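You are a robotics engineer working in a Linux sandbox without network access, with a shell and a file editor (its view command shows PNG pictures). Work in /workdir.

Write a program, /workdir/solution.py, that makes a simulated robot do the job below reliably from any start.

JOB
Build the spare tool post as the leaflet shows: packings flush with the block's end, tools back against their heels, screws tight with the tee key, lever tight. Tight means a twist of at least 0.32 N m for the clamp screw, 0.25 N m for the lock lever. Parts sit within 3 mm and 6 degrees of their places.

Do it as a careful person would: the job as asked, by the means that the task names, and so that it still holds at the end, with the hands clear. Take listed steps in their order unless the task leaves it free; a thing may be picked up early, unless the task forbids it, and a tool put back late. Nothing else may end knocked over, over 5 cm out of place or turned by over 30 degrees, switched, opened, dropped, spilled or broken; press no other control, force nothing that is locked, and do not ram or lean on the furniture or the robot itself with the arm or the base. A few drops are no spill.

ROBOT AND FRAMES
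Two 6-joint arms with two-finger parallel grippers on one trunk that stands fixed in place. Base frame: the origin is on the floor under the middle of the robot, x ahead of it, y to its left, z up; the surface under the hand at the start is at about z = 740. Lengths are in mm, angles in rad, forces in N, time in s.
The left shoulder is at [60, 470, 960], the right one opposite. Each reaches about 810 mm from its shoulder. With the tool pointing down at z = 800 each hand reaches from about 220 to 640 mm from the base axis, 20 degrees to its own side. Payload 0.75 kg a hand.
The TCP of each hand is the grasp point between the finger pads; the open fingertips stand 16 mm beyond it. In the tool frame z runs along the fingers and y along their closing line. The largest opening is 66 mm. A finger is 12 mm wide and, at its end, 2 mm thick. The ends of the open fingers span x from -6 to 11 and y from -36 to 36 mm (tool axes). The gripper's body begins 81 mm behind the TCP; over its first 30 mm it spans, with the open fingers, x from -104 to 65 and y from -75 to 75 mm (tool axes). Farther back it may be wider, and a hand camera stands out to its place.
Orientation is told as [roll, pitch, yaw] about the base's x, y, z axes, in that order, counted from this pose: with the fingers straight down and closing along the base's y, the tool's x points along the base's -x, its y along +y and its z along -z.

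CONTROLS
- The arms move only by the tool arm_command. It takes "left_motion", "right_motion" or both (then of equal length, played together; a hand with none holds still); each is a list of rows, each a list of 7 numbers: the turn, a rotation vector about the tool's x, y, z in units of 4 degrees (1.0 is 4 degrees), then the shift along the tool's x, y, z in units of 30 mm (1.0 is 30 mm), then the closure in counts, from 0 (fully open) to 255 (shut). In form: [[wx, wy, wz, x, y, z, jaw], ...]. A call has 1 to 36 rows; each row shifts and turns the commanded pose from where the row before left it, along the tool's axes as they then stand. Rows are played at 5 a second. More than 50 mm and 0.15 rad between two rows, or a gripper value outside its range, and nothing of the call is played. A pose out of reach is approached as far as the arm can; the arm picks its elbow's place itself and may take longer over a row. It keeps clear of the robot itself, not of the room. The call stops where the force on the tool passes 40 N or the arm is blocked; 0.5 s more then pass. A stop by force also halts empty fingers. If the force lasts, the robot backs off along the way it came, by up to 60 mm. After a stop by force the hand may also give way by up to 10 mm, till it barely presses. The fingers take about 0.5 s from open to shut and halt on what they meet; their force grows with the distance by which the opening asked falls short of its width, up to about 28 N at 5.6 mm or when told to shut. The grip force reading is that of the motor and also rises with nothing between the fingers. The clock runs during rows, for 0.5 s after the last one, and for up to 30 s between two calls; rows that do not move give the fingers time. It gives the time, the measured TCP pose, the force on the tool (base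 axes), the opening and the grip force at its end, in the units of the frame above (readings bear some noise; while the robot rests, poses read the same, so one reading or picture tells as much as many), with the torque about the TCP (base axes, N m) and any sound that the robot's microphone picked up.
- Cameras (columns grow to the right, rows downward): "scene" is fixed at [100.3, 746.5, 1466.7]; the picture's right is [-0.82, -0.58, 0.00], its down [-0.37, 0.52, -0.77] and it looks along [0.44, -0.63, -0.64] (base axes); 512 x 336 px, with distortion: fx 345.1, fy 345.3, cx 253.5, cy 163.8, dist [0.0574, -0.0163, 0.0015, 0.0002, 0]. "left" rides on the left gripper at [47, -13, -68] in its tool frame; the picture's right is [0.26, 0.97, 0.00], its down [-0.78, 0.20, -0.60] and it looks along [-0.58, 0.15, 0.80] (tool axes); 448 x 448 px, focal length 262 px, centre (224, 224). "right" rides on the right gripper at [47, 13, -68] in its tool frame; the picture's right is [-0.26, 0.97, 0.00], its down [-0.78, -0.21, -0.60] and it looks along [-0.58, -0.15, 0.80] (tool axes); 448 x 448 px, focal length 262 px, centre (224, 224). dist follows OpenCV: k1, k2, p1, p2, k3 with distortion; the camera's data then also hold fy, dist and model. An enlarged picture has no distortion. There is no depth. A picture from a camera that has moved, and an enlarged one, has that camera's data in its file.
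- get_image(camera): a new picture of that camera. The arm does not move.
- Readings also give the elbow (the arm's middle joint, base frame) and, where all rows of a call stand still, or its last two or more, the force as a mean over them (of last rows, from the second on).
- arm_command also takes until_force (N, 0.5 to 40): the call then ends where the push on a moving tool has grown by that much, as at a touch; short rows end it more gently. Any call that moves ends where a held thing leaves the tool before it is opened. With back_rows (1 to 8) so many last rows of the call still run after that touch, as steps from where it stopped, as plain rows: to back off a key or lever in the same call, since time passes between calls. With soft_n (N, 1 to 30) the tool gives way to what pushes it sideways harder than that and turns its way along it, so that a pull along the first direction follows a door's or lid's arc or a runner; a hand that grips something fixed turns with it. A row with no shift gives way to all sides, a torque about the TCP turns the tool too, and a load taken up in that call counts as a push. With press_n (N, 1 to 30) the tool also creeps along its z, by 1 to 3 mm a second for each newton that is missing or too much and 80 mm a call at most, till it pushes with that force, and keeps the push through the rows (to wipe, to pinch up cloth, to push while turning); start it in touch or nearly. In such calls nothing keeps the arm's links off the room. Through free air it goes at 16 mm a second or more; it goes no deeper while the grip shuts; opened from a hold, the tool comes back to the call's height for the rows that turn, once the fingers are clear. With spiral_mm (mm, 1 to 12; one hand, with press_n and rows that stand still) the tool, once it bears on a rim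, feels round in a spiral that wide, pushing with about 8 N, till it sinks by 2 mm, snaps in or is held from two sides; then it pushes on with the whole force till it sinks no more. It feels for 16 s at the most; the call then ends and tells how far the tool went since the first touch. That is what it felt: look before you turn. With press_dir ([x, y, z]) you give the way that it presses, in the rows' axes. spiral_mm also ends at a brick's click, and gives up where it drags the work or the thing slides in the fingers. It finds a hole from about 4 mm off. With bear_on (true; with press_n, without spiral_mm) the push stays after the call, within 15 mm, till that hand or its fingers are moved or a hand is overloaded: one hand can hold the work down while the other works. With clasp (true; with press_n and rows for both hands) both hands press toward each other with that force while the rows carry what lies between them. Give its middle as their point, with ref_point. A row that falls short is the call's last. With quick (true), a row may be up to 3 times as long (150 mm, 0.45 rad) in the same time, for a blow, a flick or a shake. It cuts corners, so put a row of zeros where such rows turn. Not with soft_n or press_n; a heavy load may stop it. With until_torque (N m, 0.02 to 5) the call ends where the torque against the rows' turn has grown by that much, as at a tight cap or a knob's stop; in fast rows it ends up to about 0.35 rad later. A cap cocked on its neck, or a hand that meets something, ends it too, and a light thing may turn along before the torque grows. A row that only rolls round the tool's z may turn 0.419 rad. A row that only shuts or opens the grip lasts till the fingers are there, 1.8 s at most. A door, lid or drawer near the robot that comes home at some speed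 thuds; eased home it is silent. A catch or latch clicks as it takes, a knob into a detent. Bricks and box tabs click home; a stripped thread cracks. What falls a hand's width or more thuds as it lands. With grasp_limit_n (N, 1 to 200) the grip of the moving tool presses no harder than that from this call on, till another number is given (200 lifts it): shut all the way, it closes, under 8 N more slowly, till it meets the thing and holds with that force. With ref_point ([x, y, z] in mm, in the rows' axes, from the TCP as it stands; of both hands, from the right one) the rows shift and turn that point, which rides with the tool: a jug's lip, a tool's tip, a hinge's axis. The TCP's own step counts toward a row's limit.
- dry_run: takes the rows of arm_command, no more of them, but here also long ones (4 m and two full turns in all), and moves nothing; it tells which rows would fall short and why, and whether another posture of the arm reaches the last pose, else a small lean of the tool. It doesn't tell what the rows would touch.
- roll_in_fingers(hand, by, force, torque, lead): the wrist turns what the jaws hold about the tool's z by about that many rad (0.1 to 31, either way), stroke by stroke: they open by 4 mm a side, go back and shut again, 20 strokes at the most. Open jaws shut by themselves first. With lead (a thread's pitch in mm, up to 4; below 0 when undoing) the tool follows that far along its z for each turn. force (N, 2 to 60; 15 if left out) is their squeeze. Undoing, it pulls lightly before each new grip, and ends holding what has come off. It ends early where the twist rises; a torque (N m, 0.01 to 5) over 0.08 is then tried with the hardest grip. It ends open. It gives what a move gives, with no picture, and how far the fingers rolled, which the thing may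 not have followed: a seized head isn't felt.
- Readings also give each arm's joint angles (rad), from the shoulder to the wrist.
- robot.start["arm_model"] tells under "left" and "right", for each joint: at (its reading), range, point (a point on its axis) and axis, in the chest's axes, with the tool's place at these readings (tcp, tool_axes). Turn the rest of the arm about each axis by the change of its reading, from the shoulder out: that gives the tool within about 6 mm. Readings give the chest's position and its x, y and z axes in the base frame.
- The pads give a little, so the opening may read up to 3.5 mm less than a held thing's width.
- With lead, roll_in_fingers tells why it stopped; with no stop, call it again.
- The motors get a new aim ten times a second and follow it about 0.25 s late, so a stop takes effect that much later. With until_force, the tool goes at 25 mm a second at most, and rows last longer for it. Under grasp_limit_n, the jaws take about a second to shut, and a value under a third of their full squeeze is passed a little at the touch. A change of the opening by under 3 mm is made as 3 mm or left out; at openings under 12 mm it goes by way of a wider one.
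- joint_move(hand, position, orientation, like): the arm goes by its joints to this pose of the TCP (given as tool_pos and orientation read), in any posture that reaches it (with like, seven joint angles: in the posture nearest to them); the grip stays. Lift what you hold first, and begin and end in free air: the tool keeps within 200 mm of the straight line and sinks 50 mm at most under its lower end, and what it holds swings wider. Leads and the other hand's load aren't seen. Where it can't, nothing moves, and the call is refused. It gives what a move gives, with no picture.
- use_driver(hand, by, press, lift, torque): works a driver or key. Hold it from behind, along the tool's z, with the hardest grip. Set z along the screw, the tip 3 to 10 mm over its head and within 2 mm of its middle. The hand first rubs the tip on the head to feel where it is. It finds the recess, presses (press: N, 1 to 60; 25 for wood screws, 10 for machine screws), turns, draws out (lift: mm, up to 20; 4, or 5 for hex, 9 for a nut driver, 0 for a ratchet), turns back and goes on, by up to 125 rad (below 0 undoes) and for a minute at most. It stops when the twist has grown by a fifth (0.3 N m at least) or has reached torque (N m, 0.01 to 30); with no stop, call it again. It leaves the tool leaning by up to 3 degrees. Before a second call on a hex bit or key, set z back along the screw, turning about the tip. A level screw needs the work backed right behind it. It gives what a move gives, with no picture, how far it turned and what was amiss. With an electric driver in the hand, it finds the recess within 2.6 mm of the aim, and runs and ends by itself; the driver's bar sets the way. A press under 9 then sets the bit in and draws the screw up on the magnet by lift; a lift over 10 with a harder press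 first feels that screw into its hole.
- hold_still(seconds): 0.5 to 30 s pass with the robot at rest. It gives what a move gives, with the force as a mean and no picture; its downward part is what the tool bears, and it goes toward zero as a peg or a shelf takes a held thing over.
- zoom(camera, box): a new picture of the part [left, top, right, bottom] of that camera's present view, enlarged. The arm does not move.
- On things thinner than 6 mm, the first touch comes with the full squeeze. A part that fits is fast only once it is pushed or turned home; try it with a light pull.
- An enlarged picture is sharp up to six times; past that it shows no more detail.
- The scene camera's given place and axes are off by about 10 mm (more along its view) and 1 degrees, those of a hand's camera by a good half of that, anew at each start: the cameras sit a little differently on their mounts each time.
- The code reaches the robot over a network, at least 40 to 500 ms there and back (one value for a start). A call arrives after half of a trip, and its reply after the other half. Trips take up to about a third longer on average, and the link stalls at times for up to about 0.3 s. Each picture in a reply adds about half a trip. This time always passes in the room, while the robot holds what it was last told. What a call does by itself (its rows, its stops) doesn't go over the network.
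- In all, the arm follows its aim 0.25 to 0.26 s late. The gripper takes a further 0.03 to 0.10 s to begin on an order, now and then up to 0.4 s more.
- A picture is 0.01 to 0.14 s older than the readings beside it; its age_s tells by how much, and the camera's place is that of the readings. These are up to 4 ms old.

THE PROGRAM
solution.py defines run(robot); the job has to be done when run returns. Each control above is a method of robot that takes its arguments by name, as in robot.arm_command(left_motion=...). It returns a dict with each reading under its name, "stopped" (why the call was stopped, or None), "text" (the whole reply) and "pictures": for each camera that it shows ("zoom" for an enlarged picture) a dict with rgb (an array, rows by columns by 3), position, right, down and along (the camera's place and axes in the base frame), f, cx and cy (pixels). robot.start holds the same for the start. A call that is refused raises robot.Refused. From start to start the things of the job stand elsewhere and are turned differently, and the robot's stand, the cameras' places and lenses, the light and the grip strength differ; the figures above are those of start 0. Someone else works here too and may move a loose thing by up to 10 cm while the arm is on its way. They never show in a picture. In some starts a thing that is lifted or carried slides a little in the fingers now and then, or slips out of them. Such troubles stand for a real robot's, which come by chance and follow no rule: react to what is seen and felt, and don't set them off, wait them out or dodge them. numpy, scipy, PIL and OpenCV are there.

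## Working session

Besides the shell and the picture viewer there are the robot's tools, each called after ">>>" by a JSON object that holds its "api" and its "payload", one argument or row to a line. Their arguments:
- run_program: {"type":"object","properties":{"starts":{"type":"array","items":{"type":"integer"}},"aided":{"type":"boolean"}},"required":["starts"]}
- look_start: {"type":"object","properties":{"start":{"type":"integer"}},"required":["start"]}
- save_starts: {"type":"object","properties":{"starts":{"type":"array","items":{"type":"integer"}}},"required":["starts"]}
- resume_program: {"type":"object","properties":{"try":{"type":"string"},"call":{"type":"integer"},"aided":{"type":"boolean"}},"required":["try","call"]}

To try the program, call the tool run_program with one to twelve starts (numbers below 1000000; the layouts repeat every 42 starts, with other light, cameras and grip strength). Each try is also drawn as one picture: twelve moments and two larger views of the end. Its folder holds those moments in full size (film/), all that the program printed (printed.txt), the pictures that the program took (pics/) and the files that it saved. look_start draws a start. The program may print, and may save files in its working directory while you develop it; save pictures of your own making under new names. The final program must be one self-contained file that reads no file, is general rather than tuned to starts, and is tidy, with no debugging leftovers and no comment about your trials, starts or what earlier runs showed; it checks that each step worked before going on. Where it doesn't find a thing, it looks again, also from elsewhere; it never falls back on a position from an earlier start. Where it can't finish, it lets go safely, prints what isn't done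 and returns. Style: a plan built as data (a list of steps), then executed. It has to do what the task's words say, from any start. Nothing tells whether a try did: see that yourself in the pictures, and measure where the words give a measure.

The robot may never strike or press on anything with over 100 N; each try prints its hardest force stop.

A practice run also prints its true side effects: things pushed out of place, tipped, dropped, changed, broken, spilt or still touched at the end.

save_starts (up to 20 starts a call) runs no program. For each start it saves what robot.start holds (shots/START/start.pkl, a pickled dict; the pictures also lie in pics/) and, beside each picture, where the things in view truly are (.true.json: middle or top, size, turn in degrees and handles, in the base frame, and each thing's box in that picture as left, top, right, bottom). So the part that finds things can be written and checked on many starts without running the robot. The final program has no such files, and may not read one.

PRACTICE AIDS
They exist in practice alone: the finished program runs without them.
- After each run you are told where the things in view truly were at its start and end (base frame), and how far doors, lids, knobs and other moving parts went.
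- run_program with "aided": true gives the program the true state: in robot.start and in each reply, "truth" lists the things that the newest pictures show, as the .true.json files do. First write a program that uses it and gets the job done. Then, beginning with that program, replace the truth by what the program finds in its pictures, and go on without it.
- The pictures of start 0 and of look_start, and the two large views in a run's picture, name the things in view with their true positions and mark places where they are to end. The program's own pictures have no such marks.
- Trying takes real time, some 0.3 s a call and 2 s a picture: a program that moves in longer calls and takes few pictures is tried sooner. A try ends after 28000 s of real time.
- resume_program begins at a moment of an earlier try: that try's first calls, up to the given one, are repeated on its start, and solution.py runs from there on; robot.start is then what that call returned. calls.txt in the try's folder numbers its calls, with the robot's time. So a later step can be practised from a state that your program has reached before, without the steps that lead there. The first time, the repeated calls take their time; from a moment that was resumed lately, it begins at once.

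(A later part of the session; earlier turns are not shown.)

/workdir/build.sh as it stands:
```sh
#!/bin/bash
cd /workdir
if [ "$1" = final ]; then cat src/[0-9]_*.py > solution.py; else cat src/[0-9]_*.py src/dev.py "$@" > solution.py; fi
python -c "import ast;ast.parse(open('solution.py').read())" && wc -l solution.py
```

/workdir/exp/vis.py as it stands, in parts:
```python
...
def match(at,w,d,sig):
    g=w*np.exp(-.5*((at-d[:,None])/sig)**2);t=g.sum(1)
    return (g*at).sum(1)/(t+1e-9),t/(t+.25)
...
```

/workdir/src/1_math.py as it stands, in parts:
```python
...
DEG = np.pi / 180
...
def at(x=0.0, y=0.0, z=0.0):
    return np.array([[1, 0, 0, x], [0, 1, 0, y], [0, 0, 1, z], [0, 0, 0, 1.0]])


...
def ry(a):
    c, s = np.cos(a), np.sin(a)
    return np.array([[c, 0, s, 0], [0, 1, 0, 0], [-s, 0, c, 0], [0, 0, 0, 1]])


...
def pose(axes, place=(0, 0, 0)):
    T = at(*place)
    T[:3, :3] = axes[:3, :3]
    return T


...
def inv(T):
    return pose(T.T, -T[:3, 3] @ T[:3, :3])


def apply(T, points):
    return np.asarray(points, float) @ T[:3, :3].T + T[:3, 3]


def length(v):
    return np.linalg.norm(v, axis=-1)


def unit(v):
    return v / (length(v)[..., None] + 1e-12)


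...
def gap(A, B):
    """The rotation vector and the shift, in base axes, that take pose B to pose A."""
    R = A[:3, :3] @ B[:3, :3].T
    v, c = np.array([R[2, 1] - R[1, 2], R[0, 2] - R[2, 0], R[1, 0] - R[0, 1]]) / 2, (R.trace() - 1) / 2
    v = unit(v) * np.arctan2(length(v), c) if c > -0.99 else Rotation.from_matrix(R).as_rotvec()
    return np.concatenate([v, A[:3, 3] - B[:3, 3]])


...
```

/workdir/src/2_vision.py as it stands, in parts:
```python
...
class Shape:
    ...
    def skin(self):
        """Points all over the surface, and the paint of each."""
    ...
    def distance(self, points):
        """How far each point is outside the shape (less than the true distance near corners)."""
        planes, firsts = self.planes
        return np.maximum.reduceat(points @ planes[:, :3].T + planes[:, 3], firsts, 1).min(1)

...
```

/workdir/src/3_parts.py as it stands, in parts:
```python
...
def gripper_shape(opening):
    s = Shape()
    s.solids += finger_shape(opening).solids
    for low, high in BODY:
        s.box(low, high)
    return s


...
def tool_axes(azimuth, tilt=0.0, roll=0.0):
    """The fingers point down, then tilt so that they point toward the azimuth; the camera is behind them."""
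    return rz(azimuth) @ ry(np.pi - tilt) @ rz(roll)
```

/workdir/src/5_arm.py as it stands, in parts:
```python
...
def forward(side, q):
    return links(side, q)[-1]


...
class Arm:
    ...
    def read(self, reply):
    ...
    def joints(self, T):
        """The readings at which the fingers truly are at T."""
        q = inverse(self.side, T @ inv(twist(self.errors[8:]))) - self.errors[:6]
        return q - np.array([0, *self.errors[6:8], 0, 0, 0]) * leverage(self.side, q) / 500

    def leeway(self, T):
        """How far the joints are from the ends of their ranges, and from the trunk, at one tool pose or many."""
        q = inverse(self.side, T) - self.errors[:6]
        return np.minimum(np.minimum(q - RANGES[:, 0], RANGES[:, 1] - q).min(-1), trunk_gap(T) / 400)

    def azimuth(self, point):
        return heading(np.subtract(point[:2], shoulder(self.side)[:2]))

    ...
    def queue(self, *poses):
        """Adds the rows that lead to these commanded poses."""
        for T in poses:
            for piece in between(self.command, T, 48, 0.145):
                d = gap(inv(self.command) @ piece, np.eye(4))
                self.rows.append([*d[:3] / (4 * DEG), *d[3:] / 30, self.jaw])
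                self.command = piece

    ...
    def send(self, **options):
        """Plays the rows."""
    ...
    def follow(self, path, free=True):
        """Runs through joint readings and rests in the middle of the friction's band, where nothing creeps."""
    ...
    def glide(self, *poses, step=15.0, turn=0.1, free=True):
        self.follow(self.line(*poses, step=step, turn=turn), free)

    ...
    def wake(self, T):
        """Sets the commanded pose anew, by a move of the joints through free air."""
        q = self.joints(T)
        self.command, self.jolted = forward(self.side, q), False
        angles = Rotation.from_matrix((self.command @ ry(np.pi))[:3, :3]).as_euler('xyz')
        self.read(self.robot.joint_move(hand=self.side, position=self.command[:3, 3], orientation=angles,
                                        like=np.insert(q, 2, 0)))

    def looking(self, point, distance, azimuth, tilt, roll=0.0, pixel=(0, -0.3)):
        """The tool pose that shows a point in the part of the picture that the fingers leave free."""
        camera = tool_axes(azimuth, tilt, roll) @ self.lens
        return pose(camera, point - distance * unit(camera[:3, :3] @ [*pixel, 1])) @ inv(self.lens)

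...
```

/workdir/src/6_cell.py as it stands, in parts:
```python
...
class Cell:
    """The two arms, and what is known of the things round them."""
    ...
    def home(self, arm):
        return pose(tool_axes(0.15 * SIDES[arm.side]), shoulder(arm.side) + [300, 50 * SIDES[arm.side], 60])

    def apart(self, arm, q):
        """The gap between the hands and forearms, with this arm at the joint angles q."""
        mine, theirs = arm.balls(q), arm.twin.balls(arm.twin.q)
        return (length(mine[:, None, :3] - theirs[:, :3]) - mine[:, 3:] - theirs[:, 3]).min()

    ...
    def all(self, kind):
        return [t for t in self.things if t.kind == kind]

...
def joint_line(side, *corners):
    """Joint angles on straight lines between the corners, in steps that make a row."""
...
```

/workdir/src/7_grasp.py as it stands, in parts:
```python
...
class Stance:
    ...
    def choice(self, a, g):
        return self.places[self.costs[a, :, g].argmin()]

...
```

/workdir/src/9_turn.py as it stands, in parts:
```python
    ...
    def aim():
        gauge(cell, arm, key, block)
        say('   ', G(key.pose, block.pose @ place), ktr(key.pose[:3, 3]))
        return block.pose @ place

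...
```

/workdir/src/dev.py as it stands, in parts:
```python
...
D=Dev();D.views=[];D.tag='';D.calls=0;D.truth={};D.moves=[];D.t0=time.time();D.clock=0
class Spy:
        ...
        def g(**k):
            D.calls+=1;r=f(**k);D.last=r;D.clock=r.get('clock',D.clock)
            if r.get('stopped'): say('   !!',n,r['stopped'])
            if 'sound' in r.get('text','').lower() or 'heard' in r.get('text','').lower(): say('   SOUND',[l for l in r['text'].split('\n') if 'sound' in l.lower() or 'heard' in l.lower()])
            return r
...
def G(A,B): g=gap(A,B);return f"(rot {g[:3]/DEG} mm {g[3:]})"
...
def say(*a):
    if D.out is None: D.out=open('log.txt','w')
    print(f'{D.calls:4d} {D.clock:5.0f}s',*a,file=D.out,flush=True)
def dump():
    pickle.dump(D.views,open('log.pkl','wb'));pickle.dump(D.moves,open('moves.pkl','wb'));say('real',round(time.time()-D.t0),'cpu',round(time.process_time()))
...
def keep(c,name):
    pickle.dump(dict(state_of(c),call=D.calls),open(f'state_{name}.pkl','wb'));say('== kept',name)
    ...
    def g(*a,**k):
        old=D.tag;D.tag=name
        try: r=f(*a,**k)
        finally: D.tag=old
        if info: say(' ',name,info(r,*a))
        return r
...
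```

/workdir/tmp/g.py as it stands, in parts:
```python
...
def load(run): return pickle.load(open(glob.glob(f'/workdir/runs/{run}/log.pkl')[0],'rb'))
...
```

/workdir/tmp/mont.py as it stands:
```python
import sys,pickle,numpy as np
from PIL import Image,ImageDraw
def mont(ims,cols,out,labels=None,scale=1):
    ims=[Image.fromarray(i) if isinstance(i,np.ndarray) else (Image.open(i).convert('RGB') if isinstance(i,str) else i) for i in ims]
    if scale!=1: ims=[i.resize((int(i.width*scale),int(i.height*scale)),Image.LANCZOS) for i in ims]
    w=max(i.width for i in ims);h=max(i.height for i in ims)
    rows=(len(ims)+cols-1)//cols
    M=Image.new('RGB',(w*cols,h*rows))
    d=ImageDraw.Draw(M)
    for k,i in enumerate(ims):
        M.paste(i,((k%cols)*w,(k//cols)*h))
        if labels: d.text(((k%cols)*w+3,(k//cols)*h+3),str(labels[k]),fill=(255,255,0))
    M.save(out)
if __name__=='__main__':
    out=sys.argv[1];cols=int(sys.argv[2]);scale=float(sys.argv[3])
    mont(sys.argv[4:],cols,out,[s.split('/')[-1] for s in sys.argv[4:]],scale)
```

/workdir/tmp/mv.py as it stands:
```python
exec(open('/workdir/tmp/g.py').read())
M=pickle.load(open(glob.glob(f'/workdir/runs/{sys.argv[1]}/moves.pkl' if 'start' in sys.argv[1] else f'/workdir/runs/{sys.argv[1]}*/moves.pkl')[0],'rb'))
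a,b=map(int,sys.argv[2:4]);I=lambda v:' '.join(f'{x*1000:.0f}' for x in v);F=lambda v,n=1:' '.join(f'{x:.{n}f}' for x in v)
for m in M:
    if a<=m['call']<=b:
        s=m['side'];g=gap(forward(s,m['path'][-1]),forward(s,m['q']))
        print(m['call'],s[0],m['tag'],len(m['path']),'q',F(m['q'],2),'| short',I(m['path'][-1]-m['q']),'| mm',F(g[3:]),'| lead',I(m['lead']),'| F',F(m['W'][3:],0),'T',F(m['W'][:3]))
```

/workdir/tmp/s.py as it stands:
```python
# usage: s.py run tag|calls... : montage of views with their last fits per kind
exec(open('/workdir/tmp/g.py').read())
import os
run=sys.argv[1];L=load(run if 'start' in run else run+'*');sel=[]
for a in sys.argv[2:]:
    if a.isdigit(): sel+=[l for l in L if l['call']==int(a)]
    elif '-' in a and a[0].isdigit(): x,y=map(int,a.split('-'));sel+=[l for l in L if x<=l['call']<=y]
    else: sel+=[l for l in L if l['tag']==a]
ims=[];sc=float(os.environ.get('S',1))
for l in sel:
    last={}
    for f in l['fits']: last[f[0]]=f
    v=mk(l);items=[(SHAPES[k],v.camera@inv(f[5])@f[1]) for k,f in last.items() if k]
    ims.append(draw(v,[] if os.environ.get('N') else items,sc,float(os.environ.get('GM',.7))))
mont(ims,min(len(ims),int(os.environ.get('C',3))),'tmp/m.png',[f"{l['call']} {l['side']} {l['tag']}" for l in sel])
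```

View /workdir/tmp/m.png

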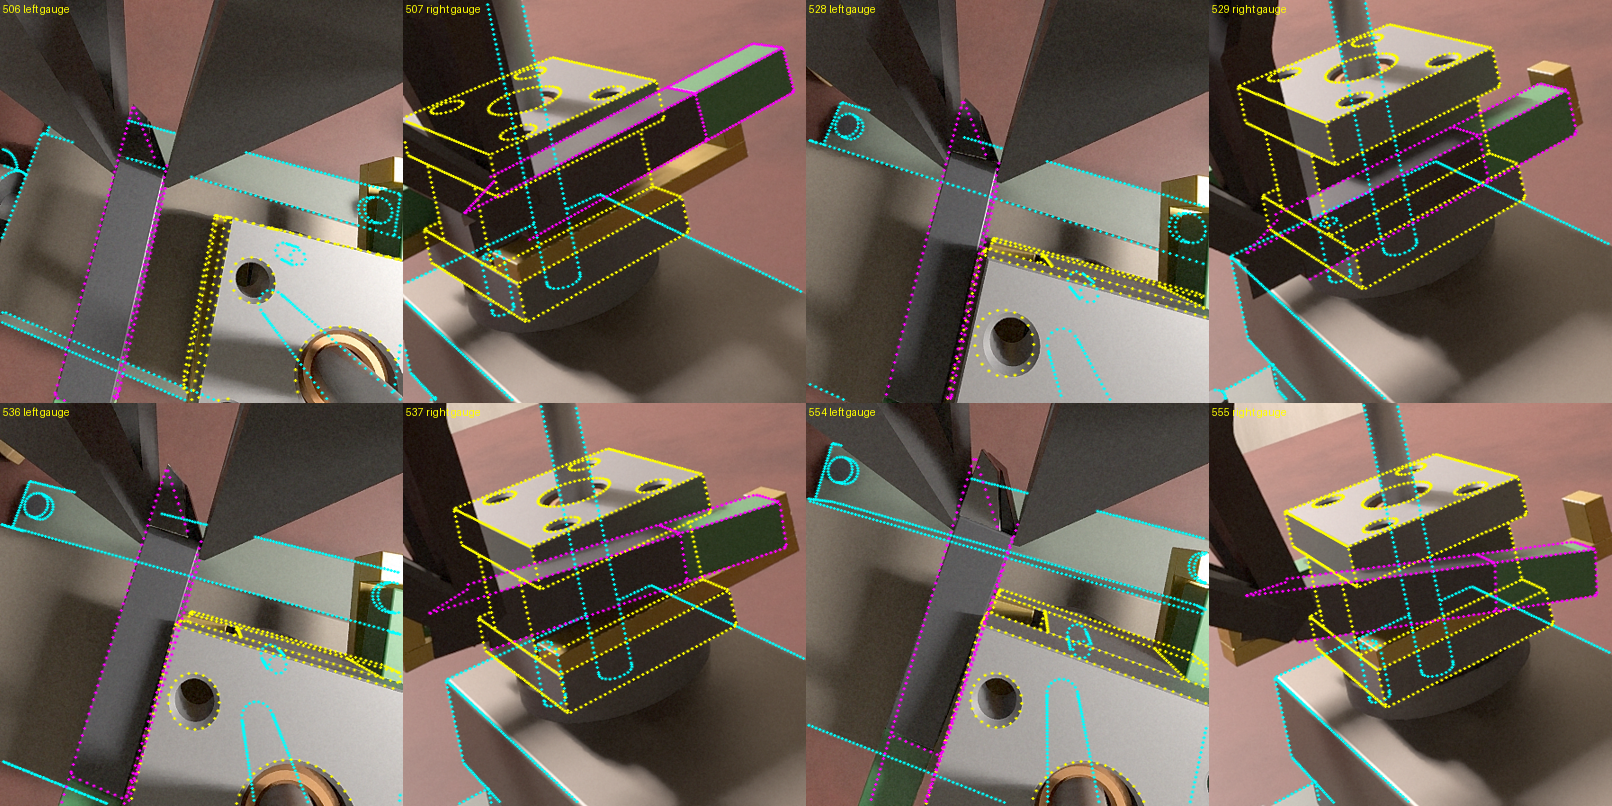

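```bash
cd /workdir && cat > exp/x21.py <<'EOF'
import re
def row_to(A,B,jaw=0):
    d=gap(inv(A)@B,np.eye(4));return [*d[:3]/(4*DEG),*d[3:]/30,jaw]
def odd(r): return [l for l in r['text'].split('\n') if not re.match(r'(left_|right_|clock|chest)',l)]
def experiment(robot):
    c=Cell(robot);l,r=c.arms
    for a in c.arms: a.wake(c.home(a))
    out=[];rng=np.random.default_rng(1);first=True
    for k in range(8):
        while True:
            T=r.looking(np.array([rng.uniform(410,560),rng.uniform(-70,130),830]),rng.choice([230,290]),r.azimuth((500,30))+rng.uniform(-1.2,1.2),rng.uniform(25,55)*DEG,pixel=(0,-.36))
            if r.leeway(T)>.05 and T[2,3]>920: break
        r.follow(joint_line('right',r.q,r.joints(T)));r.wake(T)
        n=0
        while n<30:
            A=pose(tool_axes(l.azimuth(T[:3,3])+rng.uniform(-1,1),rng.uniform(0,65)*DEG,rng.uniform(-2,2)))
            target=apply(T,(0,0,-rng.uniform(0,150)));d=unit(rng.normal(size=3)+[0,.7,-.3]);off=A[:3,2]*rng.uniform(0,140)
            way=[pose(A,target+off+d*s) for s in np.arange(330,40,-8.5)]
            ok=[l.leeway(U)>.05 for U in way];gaps=[c.apart(l,l.joints(U)) for U in way]
            if gaps[0]<90 or min(gaps)>0 or not all(ok[:next(i for i,g in enumerate(gaps) if g<0)+1]): continue
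            rows=[row_to(a,b) for a,b in zip([l.command]+way,way)]
            try: t=robot.dry_run(left_motion=rows)['text']
            except robot.Refused as e: say('refused',e);n+=1;continue
            if first: say(t[:900]);first=False
            out.append((r.q.copy(),r.command.copy(),way,gaps,t));n+=1
    pickle.dump(out,open('dry.pkl','wb'))
    # fall short and come back
    r.wake(c.home(r));T=l.looking(np.array([450,100,740.]),330,-.5,.3);l.wake(T);l.glide(at(z=5)@T);l.glide(T);p=l.pose;say('before',G(l.pose,T))
    far=at(420,-100,0)@l.command;c0=l.command;l.queue(far);l.send();say(odd(l.reply),G(forward('left',l.q),far));l.queue(c0);l.send();say('back',odd(l.reply),G(l.pose,p))
    l.glide(at(z=5)@T);l.glide(T);say('again',G(l.pose,T),l.lead*1000)
    for k in range(2):
        A=l.aim(l.q,0);p=l.pose;t0=D.clock
        l.read(robot.joint_move(hand='left',position=A[:3,3],orientation=Rotation.from_matrix((A@ry(np.pi))[:3,:3]).as_euler('xyz'),like=np.insert(l.q,2,0)));l.command=A
        say('resync',G(l.pose,p),D.clock-t0,odd(l.reply))
        l.glide(at(z=5)@T);l.glide(T);say('again',G(l.pose,T),l.lead*1000)
EOF
./build.sh exp/x21.py
```

```text
2425 solution.py
```

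>>> {"api": "run_program", "payload": {
  "starts": [0],
  "aided": true
}}

```text
start 0: the program ran to its end; ended at 165 s after 265 calls; force stops 0; side effects: none; picture: runs/059_start0/film.png
truly, at the start (base frame, mm): bronze pivot sleeve middle [442.0, 23.0, 764.0], turned 88.0 degrees; seating ring middle [723.0, 318.0, 744.0], turned 32.0 degrees; slotted tool block middle [529.0, 233.0, 761.0], turned 90.0 degrees; heeled packing middle [431.0, 447.0, 748.0], turned -113.0 degrees; green lathe tool middle [679.0, 426.0, 746.0], turned -100.0 degrees; heeled packing middle [402.0, 303.0, 748.0], turned 177.0 degrees; green lathe tool middle [540.0, 388.0, 746.0], turned -107.0 degrees; tall post collar middle [542.0, -382.0, 754.0], turned 34.0 degrees; brass thrust washer middle [659.0, -107.0, 762.0], turned -126.0 degrees; clamp screw middle [412.0, -49.0, 745.0], turned -64.0 degrees; clamp screw middle [546.0, -171.0, 745.0], turned -115.0 degrees; clamp screw middle [367.0, -268.0, 745.0], turned 87.0 degrees; clamp screw middle [370.0, -354.0, 745.0], turned 96.0 degrees; lock lever middle [650.0, -264.0, 751.0], turned -16.0 degrees; screw block middle [450.0, -280.0, 751.0], turned -90.0 degrees; washer peg middle [659.0, -107.0, 752.0], turned -126.0 degrees
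truly, at the end (base frame, mm): bronze pivot sleeve middle [442.0, 23.0, 764.0], turned 88.0 degrees; seating ring middle [723.0, 318.0, 744.0], turned 32.0 degrees; slotted tool block middle [529.0, 233.0, 761.0], turned 90.0 degrees; heeled packing middle [431.0, 447.0, 748.0], turned -113.0 degrees; green lathe tool middle [679.0, 426.0, 746.0], turned -100.0 degrees; heeled packing middle [402.0, 303.0, 748.0], turned 177.0 degrees; green lathe tool middle [540.0, 388.0, 746.0], turned -107.0 degrees; tall post collar middle [542.0, -382.0, 754.0], turned 34.0 degrees; brass thrust washer middle [659.0, -107.0, 762.0], turned -126.0 degrees; clamp screw middle [412.0, -49.0, 745.0], turned -64.0 degrees; clamp screw middle [367.0, -268.0, 745.0], turned 87.0 degrees; clamp screw middle [370.0, -354.0, 745.0], turned 96.0 degrees; lock lever middle [650.0, -264.0, 751.0], turned -16.0 degrees; screw block middle [450.0, -280.0, 751.0], turned -90.0 degrees; red tee key middle [690.0, -361.0, 799.0], turned -66.0 degrees; packing rest middle [450.0, 360.0, 747.0], turned -90.0 degrees
```

```bash
cd /workdir && cut -c1-600 $(ls -d runs/* | tail -1)/log.txt | head -40
```

```text
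   5    10s every row is in reach
 262   155s before (rot [-0.08  0.31  0.12] mm [-1.16  0.77 -1.04])
 263   157s ['left hand out of reach, approached as far as the arm can: row 6 (row 6: the arm is stretched; short by 40.0 mm and 0.0 rad)', "left joints allow a turn about the tool's z of: [3.142, -2.793]"] (rot [0.39 0.68 0.05] mm [-180.36   41.43   -6.48])
 264   160s back ["left joints allow a turn about the tool's z of: [4.014, -1.92]"] (rot [-0.02 -0.64  0.25] mm [-173.48   39.98    2.72])
 265   165s Traceback (most recent call last):
  File "solution.py", line 2337, in run
    try: experiment(robot)
         ~~~~~~~~~~^^^^^^^
  File "solution.py", line 2420, in experiment
    l.glide(at(z=5)@T);l.glide(T);say('again',G(l.pose,T),l.lead*1000)
    ~~~~~~~^^^^^^^^^^^
  File "solution.py", line 892, in glide
    self.follow(self.line(*poses, step=step, turn=turn), free)
    ~~~~~~~~~~~^^^^^^^^^^^^^^^^^^^^^^^^^^^^^^^^^^^^^^^^^^^^^^^
  File "solution.py", line 2344, in _f
    try: _follow(self,path,*a,**k)
         ~~~~~~~^^^^^^^^^^^^^^^^^^
  File "solution.py", line 880, in follow
    raise Trouble(f'the {self.side} arm does not get where it is sent')
<run_path>.Trouble: the left arm does not get where it is sent

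 265   165s real 189 cpu 19
```

```bash
cd /workdir && cat > tmp/q.py <<'EOF'
exec(open('/workdir/tmp/g.py').read())
import re,collections
O=pickle.load(open('runs/059_start0/dry.pkl','rb'))
print(collections.Counter(re.sub(r'[\d.]+','#',o[4])[:160] for o in O).most_common(6))
print(O[3][4][:500])
EOF
python tmp/q.py
```

```text
[('every row is in reach', 37), ('left hand would fall short: row #, #, #, #, # (row #: the arm would meet the other arm; short by # mm and # rad; no clear posture reaches the last pose from her', 13), ('left hand would fall short: row #, #, #, #, #, #, #, # (row #: the arm would meet the other arm; short by # mm and # rad; no clear posture reaches the last pose', 13), ('left hand would fall short: row #, #, #, #, #, #, # (row #: the arm would meet the other arm; short by # mm and # rad; no clear posture reaches the last pose fr', 12), ('left hand would fall short: row #, #, #, #, #, # (row #: the arm would meet the other arm; short by # mm and # rad; no clear posture reaches the last pose from ', 11), ('left hand would fall short: row #, #, #, #, #, #, #, #, #, # (row #: the arm would meet the other arm; short by # mm and # rad; no clear posture reaches the las', 8)]
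left hand would fall short: row 35 (row 35: the arm would meet the other arm; short by 9.0 mm and 0.0 rad; no clear posture reaches the last pose from here; it does with the tool turned by [-0.122, 0.209, -0.087] rad about the base axes)
```

```bash
cd /workdir && cat > tmp/q.py <<'EOF'
exec(open('/workdir/tmp/g.py').read())
import re,collections
O=pickle.load(open('runs/059_start0/dry.pkl','rb'));S=[]
print(collections.Counter(re.search(r': ([a-z ]+);',o[4].split('(',1)[1])[1] for o in O if '(' in o[4]))
for qr,Tr,way,gaps,t in O:
    m=re.match(r'left hand would fall short: row (\d+).*?\(row \d+: the arm would meet the other arm; short by ([\d.]+)',t)
    if not m: 
        if 'every' in t: S.append((Tr,way[-1],None,gaps[-1]))
        continue
    k=int(m[1])-1
    if k<1: continue
    S.append((Tr,way[k-1],way[k],gaps[k]))
g=np.array([s[3] for s in S if s[2] is not None]);print(len(g),np.percentile(g,[0,10,50,90,97,100]).round())
def true_gap(A,B): return min(gripper_shape(66).distance(apply(inv(X)@Y,gripper_shape(66).skin[0])).min() for X,Y in((A,B),(B,A)))
tg=np.array([true_gap(s[0],s[2]) for s in S if s[2] is not None]);print('shape',np.percentile(tg,[0,10,50,90,97,100]).round())
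pickle.dump(S,open('tmp/keep.pkl','wb'))
def seg(side,T,a,b):
    return apply(T,np.outer(np.linspace(a,b,21),Z))
for a,b in((-200,0),(-200,-30),(-200,-60),(-160,16),(-130,0),(-130,-30)):
    d=np.array([length(seg(0,s[0],a,b)[:,None]-seg(0,s[2],a,b)).min() for s in S if s[2] is not None]);print(a,b,np.percentile(d,[0,10,50,90,97,100]).round())
EOF
python tmp/q.py
```

```text
Traceback (most recent call last):
  File "/workdir/tmp/q.py", line 4, in <module>
    print(collections.Counter(re.search(r': ([a-z ]+);',o[4].split('(',1)[1])[1] for o in O if '(' in o[4]))
          ~~~~~~~~~~~~~~~~~~~^^^^^^^^^^^^^^^^^^^^^^^^^^^^^^^^^^^^^^^^^^^^^^^^^^^^^^^^^^^^^^^^^^^^^^^^^^^^^^
  File "/workdir/tmp/q.py", line 4, in <genexpr>
    print(collections.Counter(re.search(r': ([a-z ]+);',o[4].split('(',1)[1])[1] for o in O if '(' in o[4]))
                              ~~~~~~~~~~~~~~~~~~~~~~~~~~~~~~~~~~~~~~~~~~~~~~~^^^
TypeError: 'NoneType' object is not subscriptable
```

```bash
cd /workdir && sed -i "s/^print(collections.Counter.*/print(collections.Counter(re.sub(r'[0-9.]+','#',o[4].split('(',1)[1].split(';')[0]) for o in O if '(' in o[4]))/" tmp/q.py && python tmp/q.py
```

```text
Counter({'row #: the arm would meet the other arm': 108, 'row #: the arm is stretched': 65, 'row #: joint # at its end (# is at the shoulder)': 28, "row #: the arm can't take that pose from this posture": 2})
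108 [-113.  -92.  -69.  -45.  -33.  -18.]
shape [-28. -28. -17.  -7.  -2.   4.]
-200 0 [  1.  19.  49.  89. 108. 139.]
-200 -30 [  3.  23.  66.  93. 110. 139.]
-200 -60 [ 15.  41.  82. 102. 117. 140.]
-160 16 [  2.  13.  43.  89. 108. 139.]
-130 0 [  1.  19.  49.  91. 108. 139.]
-130 -30 [  2.  23.  67.  96. 116. 139.]
```

```bash
cd /workdir && cat > tmp/th.py <<'EOF'
# th.py run name : history of the true places of things whose name holds the word
import pickle,sys,numpy as np
L=pickle.load(open(f'/workdir/runs/{sys.argv[1]}/log.pkl','rb'));seen=[];a,b=(map(int,sys.argv[3:5]) if len(sys.argv)>3 else (0,99999))
for l in L:
    for t in l['truth'] or []:
        if sys.argv[2] in t['name'] and a<=l['call']<=b and not any(np.abs(np.subtract(t['centre'],s)).max()<6 for s in seen):
            seen.append(t['centre']);print(l['call'],t['name'][-8:],[int(v) for v in t['centre']],int(t['yaw']),t['tilt'],end='; ')
print()
EOF
python tmp/th.py 058_start2 'heeled'; python tmp/th.py 058_start2 'rest'; python tmp/th.py 058_start2 'lathe' 400 520; python tmp/mv.py 058_start2 255 263 | cut -c1-150;  python tmp/mv.py 058_start2 430 430| cut -c1-150; python tmp/mv.py 058_start2 503 507| cut -c1-150; S=.8 C=4 python tmp/s.py 058_start2 251-262 483-484 499-500
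```

```text
2  packing [313, 408, 758] -132 27; 2  packing [270, 300, 748] 148 0; 209  packing [450, 133, 824] -91 40; 216  packing [448, 121, 822] -90 16; 220  packing [450, 105, 822] -90 17; 287  packing [459, 32, 827] -90 11; 295  packing [461, 42, 825] -91 10; 305  packing [465, 42, 817] -89 4; 316  packing [468, 41, 824] -89 1; 324  packing [465, 48, 827] -89 1; 342  packing [369, 264, 748] -178 0; 360  packing [451, 32, 815] 89 2; 368  packing [452, 42, 824] 88 1; 382  packing [453, 58, 824] 89 0; 408  packing [473, 59, 820] 91 0; 557  packing [437, 110, 821] -35 0; 587  packing [363, 150, 748] -5 0; 
5 ing rest [303, 427, 747] -59 0; 
408 the tool [499, 500, 746] 163 0; 408 the tool [510, 351, 746] 136 0; 436 the tool [500, 284, 746] -13 90; 483 the tool [469, 130, 828] -166 90; 491 the tool [469, 122, 827] 99 93; 518 the tool [336, 250, 746] -38 90; 
255 l take 11 q 0.09 0.21 2.47 0.82 0.68 0.42 | short -4 2 -0 15 0 -21 | mm 1.3 -0.4 0.2 | lead 0 -3 6 -3 -6 3 | F 0 1 -1 T -0.1 0.1 -0.1
258 l take 5 q 0.16 0.33 2.47 1.00 0.57 0.26 | short -0 0 -1 7 2 -6 | mm 0.8 -0.8 0.4 | lead -1 -3 5 -0 -6 0 | F 1 -0 -0 T 0.0 -0.0 -0.0
259 l take 1 q 0.16 0.35 2.47 1.02 0.56 0.24 | short 6 12 -1 26 -7 -21 | mm 0.0 -2.0 -2.9 | lead -1 -3 5 1 -5 -1 | F -0 10 19 T 0.1 0.6 -0.2
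260 l take 1 q 0.16 0.35 2.48 1.03 0.57 0.23 | short 4 13 -3 16 -2 -12 | mm -0.1 -1.5 -2.7 | lead 1 0 5 4 -7 -4 | F -3 8 16 T 0.2 0.3 -0.1
261 l take 1 q 0.16 0.35 2.48 1.03 0.56 0.24 | short 9 10 -0 20 -9 -21 | mm -0.3 -2.1 -2.7 | lead 1 3 5 7 -8 -7 | F -2 12 20 T 0.0 0.5 -0.2
262 l take 1 q 0.16 0.35 2.48 1.05 0.56 0.22 | short 4 13 -3 14 -2 -9 | mm -0.3 -1.4 -2.8 | lead 3 6 5 10 -10 -10 | F -6 10 22 T 0.4 0.2 -0.0
263 l take 1 q 0.16 0.35 2.48 1.04 0.56 0.22 | short 13 9 -1 17 -13 -10 | mm 0.1 -2.3 -2.8 | lead 3 9 5 13 -10 -13 | F -2 2 10 T 0.2 0.0 0.0
430 l  36 q 0.43 0.64 1.41 0.04 1.09 -0.59 | short 349 -73 73 -99 -83 -1699 | mm -86.3 -128.4 17.0 | lead 2 16 -2 1 -2 1 | F 4 -1 0 T 0.1 0.2 0.0
503 l  1 q 0.79 0.61 1.40 -0.09 1.08 -2.26 | short 8 4 -1 6 -2 -2 | mm -3.3 -4.1 -1.5 | lead 23 28 7 25 -24 -15 | F -2 16 11 T -0.4 -0.2 0.1
504 l  1 q 0.80 0.61 1.40 -0.09 1.08 -2.26 | short 8 3 -0 6 -4 -3 | mm -3.2 -3.9 -1.5 | lead 25 29 7 26 -24 -15 | F -6 21 8 T -0.4 -0.2 0.1
505 l  1 q 0.80 0.61 1.40 -0.09 1.08 -2.26 | short 8 2 2 6 -6 -5 | mm -3.2 -3.8 -1.5 | lead 27 30 7 28 -25 -16 | F -3 19 10 T -0.1 -0.0 0.2
506 l  1 q 0.80 0.61 1.40 -0.09 1.08 -2.26 | short 8 4 -1 6 -3 -1 | mm -3.1 -3.9 -1.6 | lead 29 30 7 29 -27 -17 | F -6 22 10 T -0.3 -0.3 0.1
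507 l  7 q 0.80 0.62 1.38 -0.09 1.11 -2.26 | short 29 30 -48 8 -1 12 | mm -3.2 -20.2 -1.8 | lead 31 31 7 31 -28 -18 | F 1 -2 8 T -0.1 -0.1 -0.1
```

View /workdir/tmp/m.png

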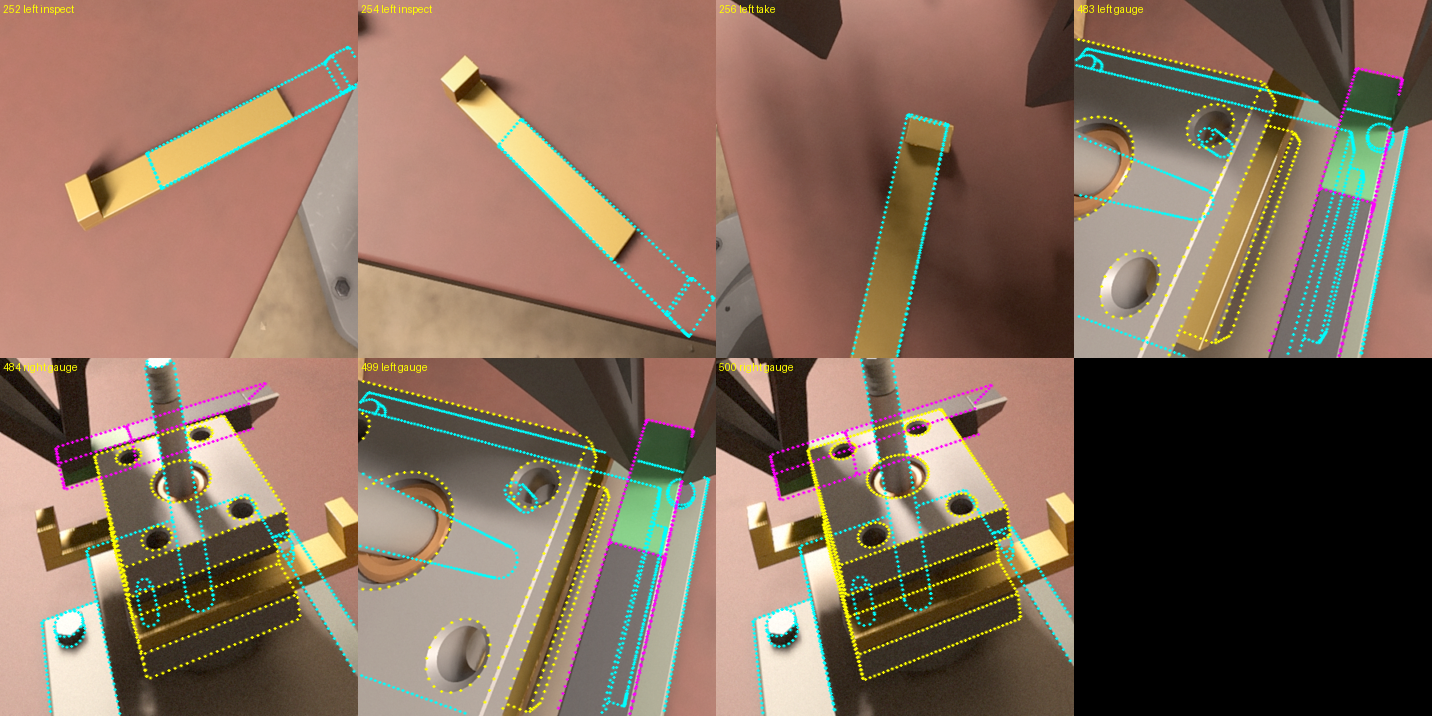

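```bash
cd /workdir && W=125 ./L 058_start7 74 | grep -v 'inspect .* True\| over \[\| in (\|started\|hover\|entry\|strokes\|released\|seated\|take \|beside' | cut -c1-150 | head -44; W=150 ./L 058_start10 1000 | tail -24
```

```text
/workdir/runs/058_start7
 74 178s inspect sleeve False [586.1 -222.0 739.9 | 0.0 -0.1 0.0] (rot [0. 0. 0.] mm [0. 0. 0.])
 108 267s inspect sleeve False [586.2 -221.9 739.9 | -0.0 -0.1 0.0] (rot [0. 0. 0.] mm [0. 0. 0.])
 142 356s inspect sleeve False [585.8 -223.2 740.2 | -0.1 0.0 0.0] (rot [0. 0. 0.] mm [0. 0. 0.])
 176 446s inspect sleeve False [585.6 -222.4 739.8 | -0.0 -0.0 0.0] (rot [0. 0. 0.] mm [0. 0. 0.])
   TB thread_on,fetch,locate Trouble: no sleeve is found
 214 534s ##### put the ring on
 233 586s set_down [310.5 -3.9 740.0 | 0.0 0.0 30.0]
 269 660s ##### put the block on
 285 699s !! arm_command stopped in row 8 (right hand): the force on the tool passed its limit at 40 N
   TB follow,send Stop: the right arm was stopped: stopped in row 8 (right hand): the force on the tool passed its limit at 40 N
 287 702s !! arm_command stopped in row 8 (right hand): the arm was blocked
   TB follow,send Stop: the right arm was stopped: stopped in row 8 (right hand): the arm was blocked; the commanded pose is now
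 289 705s !! arm_command stopped in row 8 (right hand): the arm was blocked
   TB follow,send Stop: the right arm was stopped: stopped in row 8 (right hand): the arm was blocked; the commanded pose is now
 291 708s !! arm_command stopped in row 7 (right hand): the arm was blocked
   TB follow,send Stop: the right arm was stopped: stopped in row 7 (right hand): the arm was blocked; the commanded pose is now
 295 716s inspect block False [403.1 138.0 741.3 | 0.2 0.0 -4.2] (rot [0. 0. 0.] mm [0. 0. 0.])
 311 744s !! arm_command stopped in row 6 (right hand): the arm was blocked
   TB follow,send Stop: the right arm was stopped: stopped in row 6 (right hand): the arm was blocked; the commanded pose is now
 313 748s !! arm_command stopped in row 11 (right hand): the arm was blocked
   TB follow,send Stop: the right arm was stopped: stopped in row 11 (right hand): the arm was blocked; the commanded pose is no
 315 753s !! arm_command stopped in row 18 (right hand): the arm was blocked
   TB follow,send Stop: the right arm was stopped: stopped in row 18 (right hand): the arm was blocked; the commanded pose is no
 371 876s ##### put packing 1 in
 411 954s inside (rot [0.12 0.19 -0.17] mm [-0.24 -0.49 0.21])
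 419 969s off packing 0 [-0.15 0.16 -0.24] [-1. -0.64 0.39] (90.0, 0, [[-14.0, 21.0]])
 419 969s ##### put packing 2 in
 439 1022s set_down [338.5 92.1 740.0 | 0.0 0.0 -90.0]
 486 1114s inside (rot [-0.33 0.43 -0.84] mm [-0.6 -1.13 -1.1])
 494 1132s off packing 1 [-0.12 -0.08 1.23] [19.68 0.62 0.42] (90.0, 0, [[-14.0, 21.0], [-7.0, -21.0]])
 509 1163s off packing 1 [-0.84 0.11 1.49] [-0.17 0.2 -0.14] (90.0, 0, [[-14.0, 21.0], [13.0, -21.0]])
 509 1163s ##### put tool 1 in
 531 1211s set_down [338.5 92.1 740.0 | 0.0 0.0 90.0]
 567 1285s inside (rot [1.14 0.34 -0.38] mm [-0.93 0.71 -0.09])
 580 1313s off tool 0 [-0.86 -0.35 0.92] [2.74 0.41 0.44] (90.0, 0, [[-13.0, 21.0], [13.0, -21.0], [5.0, 22.0]])
 599 1354s off tool 0 [-0.95 -0.19 -0.32] [0.8 0.43 0.47] (90.0, 0, [[-14.0, 21.0], [13.0, -21.0], [3.0, 22.0]])
 599 1354s ##### put tool 2 in
 624 1404s set_down [338.5 92.1 740.0 | 0.0 0.0 -90.0]
 663 1486s inside (rot [0.93 -0.69 0.23] mm [0.32 -0.6 0.17])
 672 1504s off tool 1 [-0.45 -0.39 -0.3] [7.65 -0.33 0.25] (90.0, 0, [[-14.0, 21.0], [13.0, -21.0], [3.0, 22.0], [-9.0, -21.0
 684 1528s off tool 1 [0.49 0.05 -2.06] [-0.04 0.32 -0.1] (90.0, 0, [[-14.0, 21.0], [14.0, -21.0], [3.0, 22.0], [-2.0, -21.0]
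 684 1528s ##### run screw 1 down
 738 1630s ran 6.63 ([497.0, -49.0, 852.0], 128.0, 0) (88.0, 0, [[-14.7, 20.5], [14.8, -21.5], [3.3, 21.1], [-2.3, -21.1]])
1029 2345s ##### check tool 2
1034 2358s off tool 1 [-1.11 -0.41 -1.1] [-0.05 0.02 0.21] (87.0, 0, [[-13.1, 21.3], [13.1, -21.3], [3.8, 22.2], [-2.9, -21.2]])
1034 2358s ##### look at the socket of screw 1
1037 2366s socket 0.86 12 [-14.2 21.2 57.5 | 0.0 -0.0 0.3] block[460, 29, 823]y87t0 e key[537, -321, 799]y-109t0
1037 2366s ##### look at the socket of screw 2
1039 2369s socket 0.87 12 [-14.1 -20.9 57.2 | -0.0 0.0 29.3] block[460, 29, 823]y87t0 e key[537, -321, 799]y-109t0
1039 2369s ##### look at the socket of screw 3
1041 2371s socket 0.87 12 [13.8 21.1 57.4 | -0.0 -0.0 0.3] block[460, 29, 823]y87t0 e key[537, -321, 799]y-109t0
1041 2371s ##### look at the socket of screw 4
1043 2374s socket 0.82 12 [14.0 -20.9 57.1 | 0.0 0.0 49.9] block[460, 29, 823]y87t0 e key[537, -321, 799]y-109t0
1043 2374s ##### tighten screw 1
1043 2374s spans [114.59 95.]
1047 2381s inspect key True [543.9 -312.5 746.0 | 0.5 -0.1 72.7] (rot [0.26 0.41 -0.05] mm [-0.63 0.34 0.41])
   TB take,close_on Trouble: the key is not where it was
1053 2402s spans [114.59 95.]
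1057 2409s inspect key True [545.3 -312.8 745.2 | -0.1 -0.1 72.9] (rot [-0.2 -0.59 0.21] mm [1.37 -0.27 -0.84])
   TB take,close_on Trouble: the key is not where it was
1063 2425s spans [114.59 95.]
1067 2432s inspect key True [544.5 -312.7 745.2 | 0.3 -0.1 72.8] (rot [0.13 0.43 -0.12] mm [-0.8 0.07 -0.])
   TB take,close_on Trouble: the key is not where it was
1073 2449s spans [114.59 95.]
1077 2457s inspect key True [544.4 -312.6 745.6 | 0.3 -0.1 72.8] (rot [0.01 -0.01 0.03] mm [-0.12 0.1 0.38])
   TB take,close_on,check_hold Slip: the key is not in the fingers
1094 2494s real 3003 cpu 156
```

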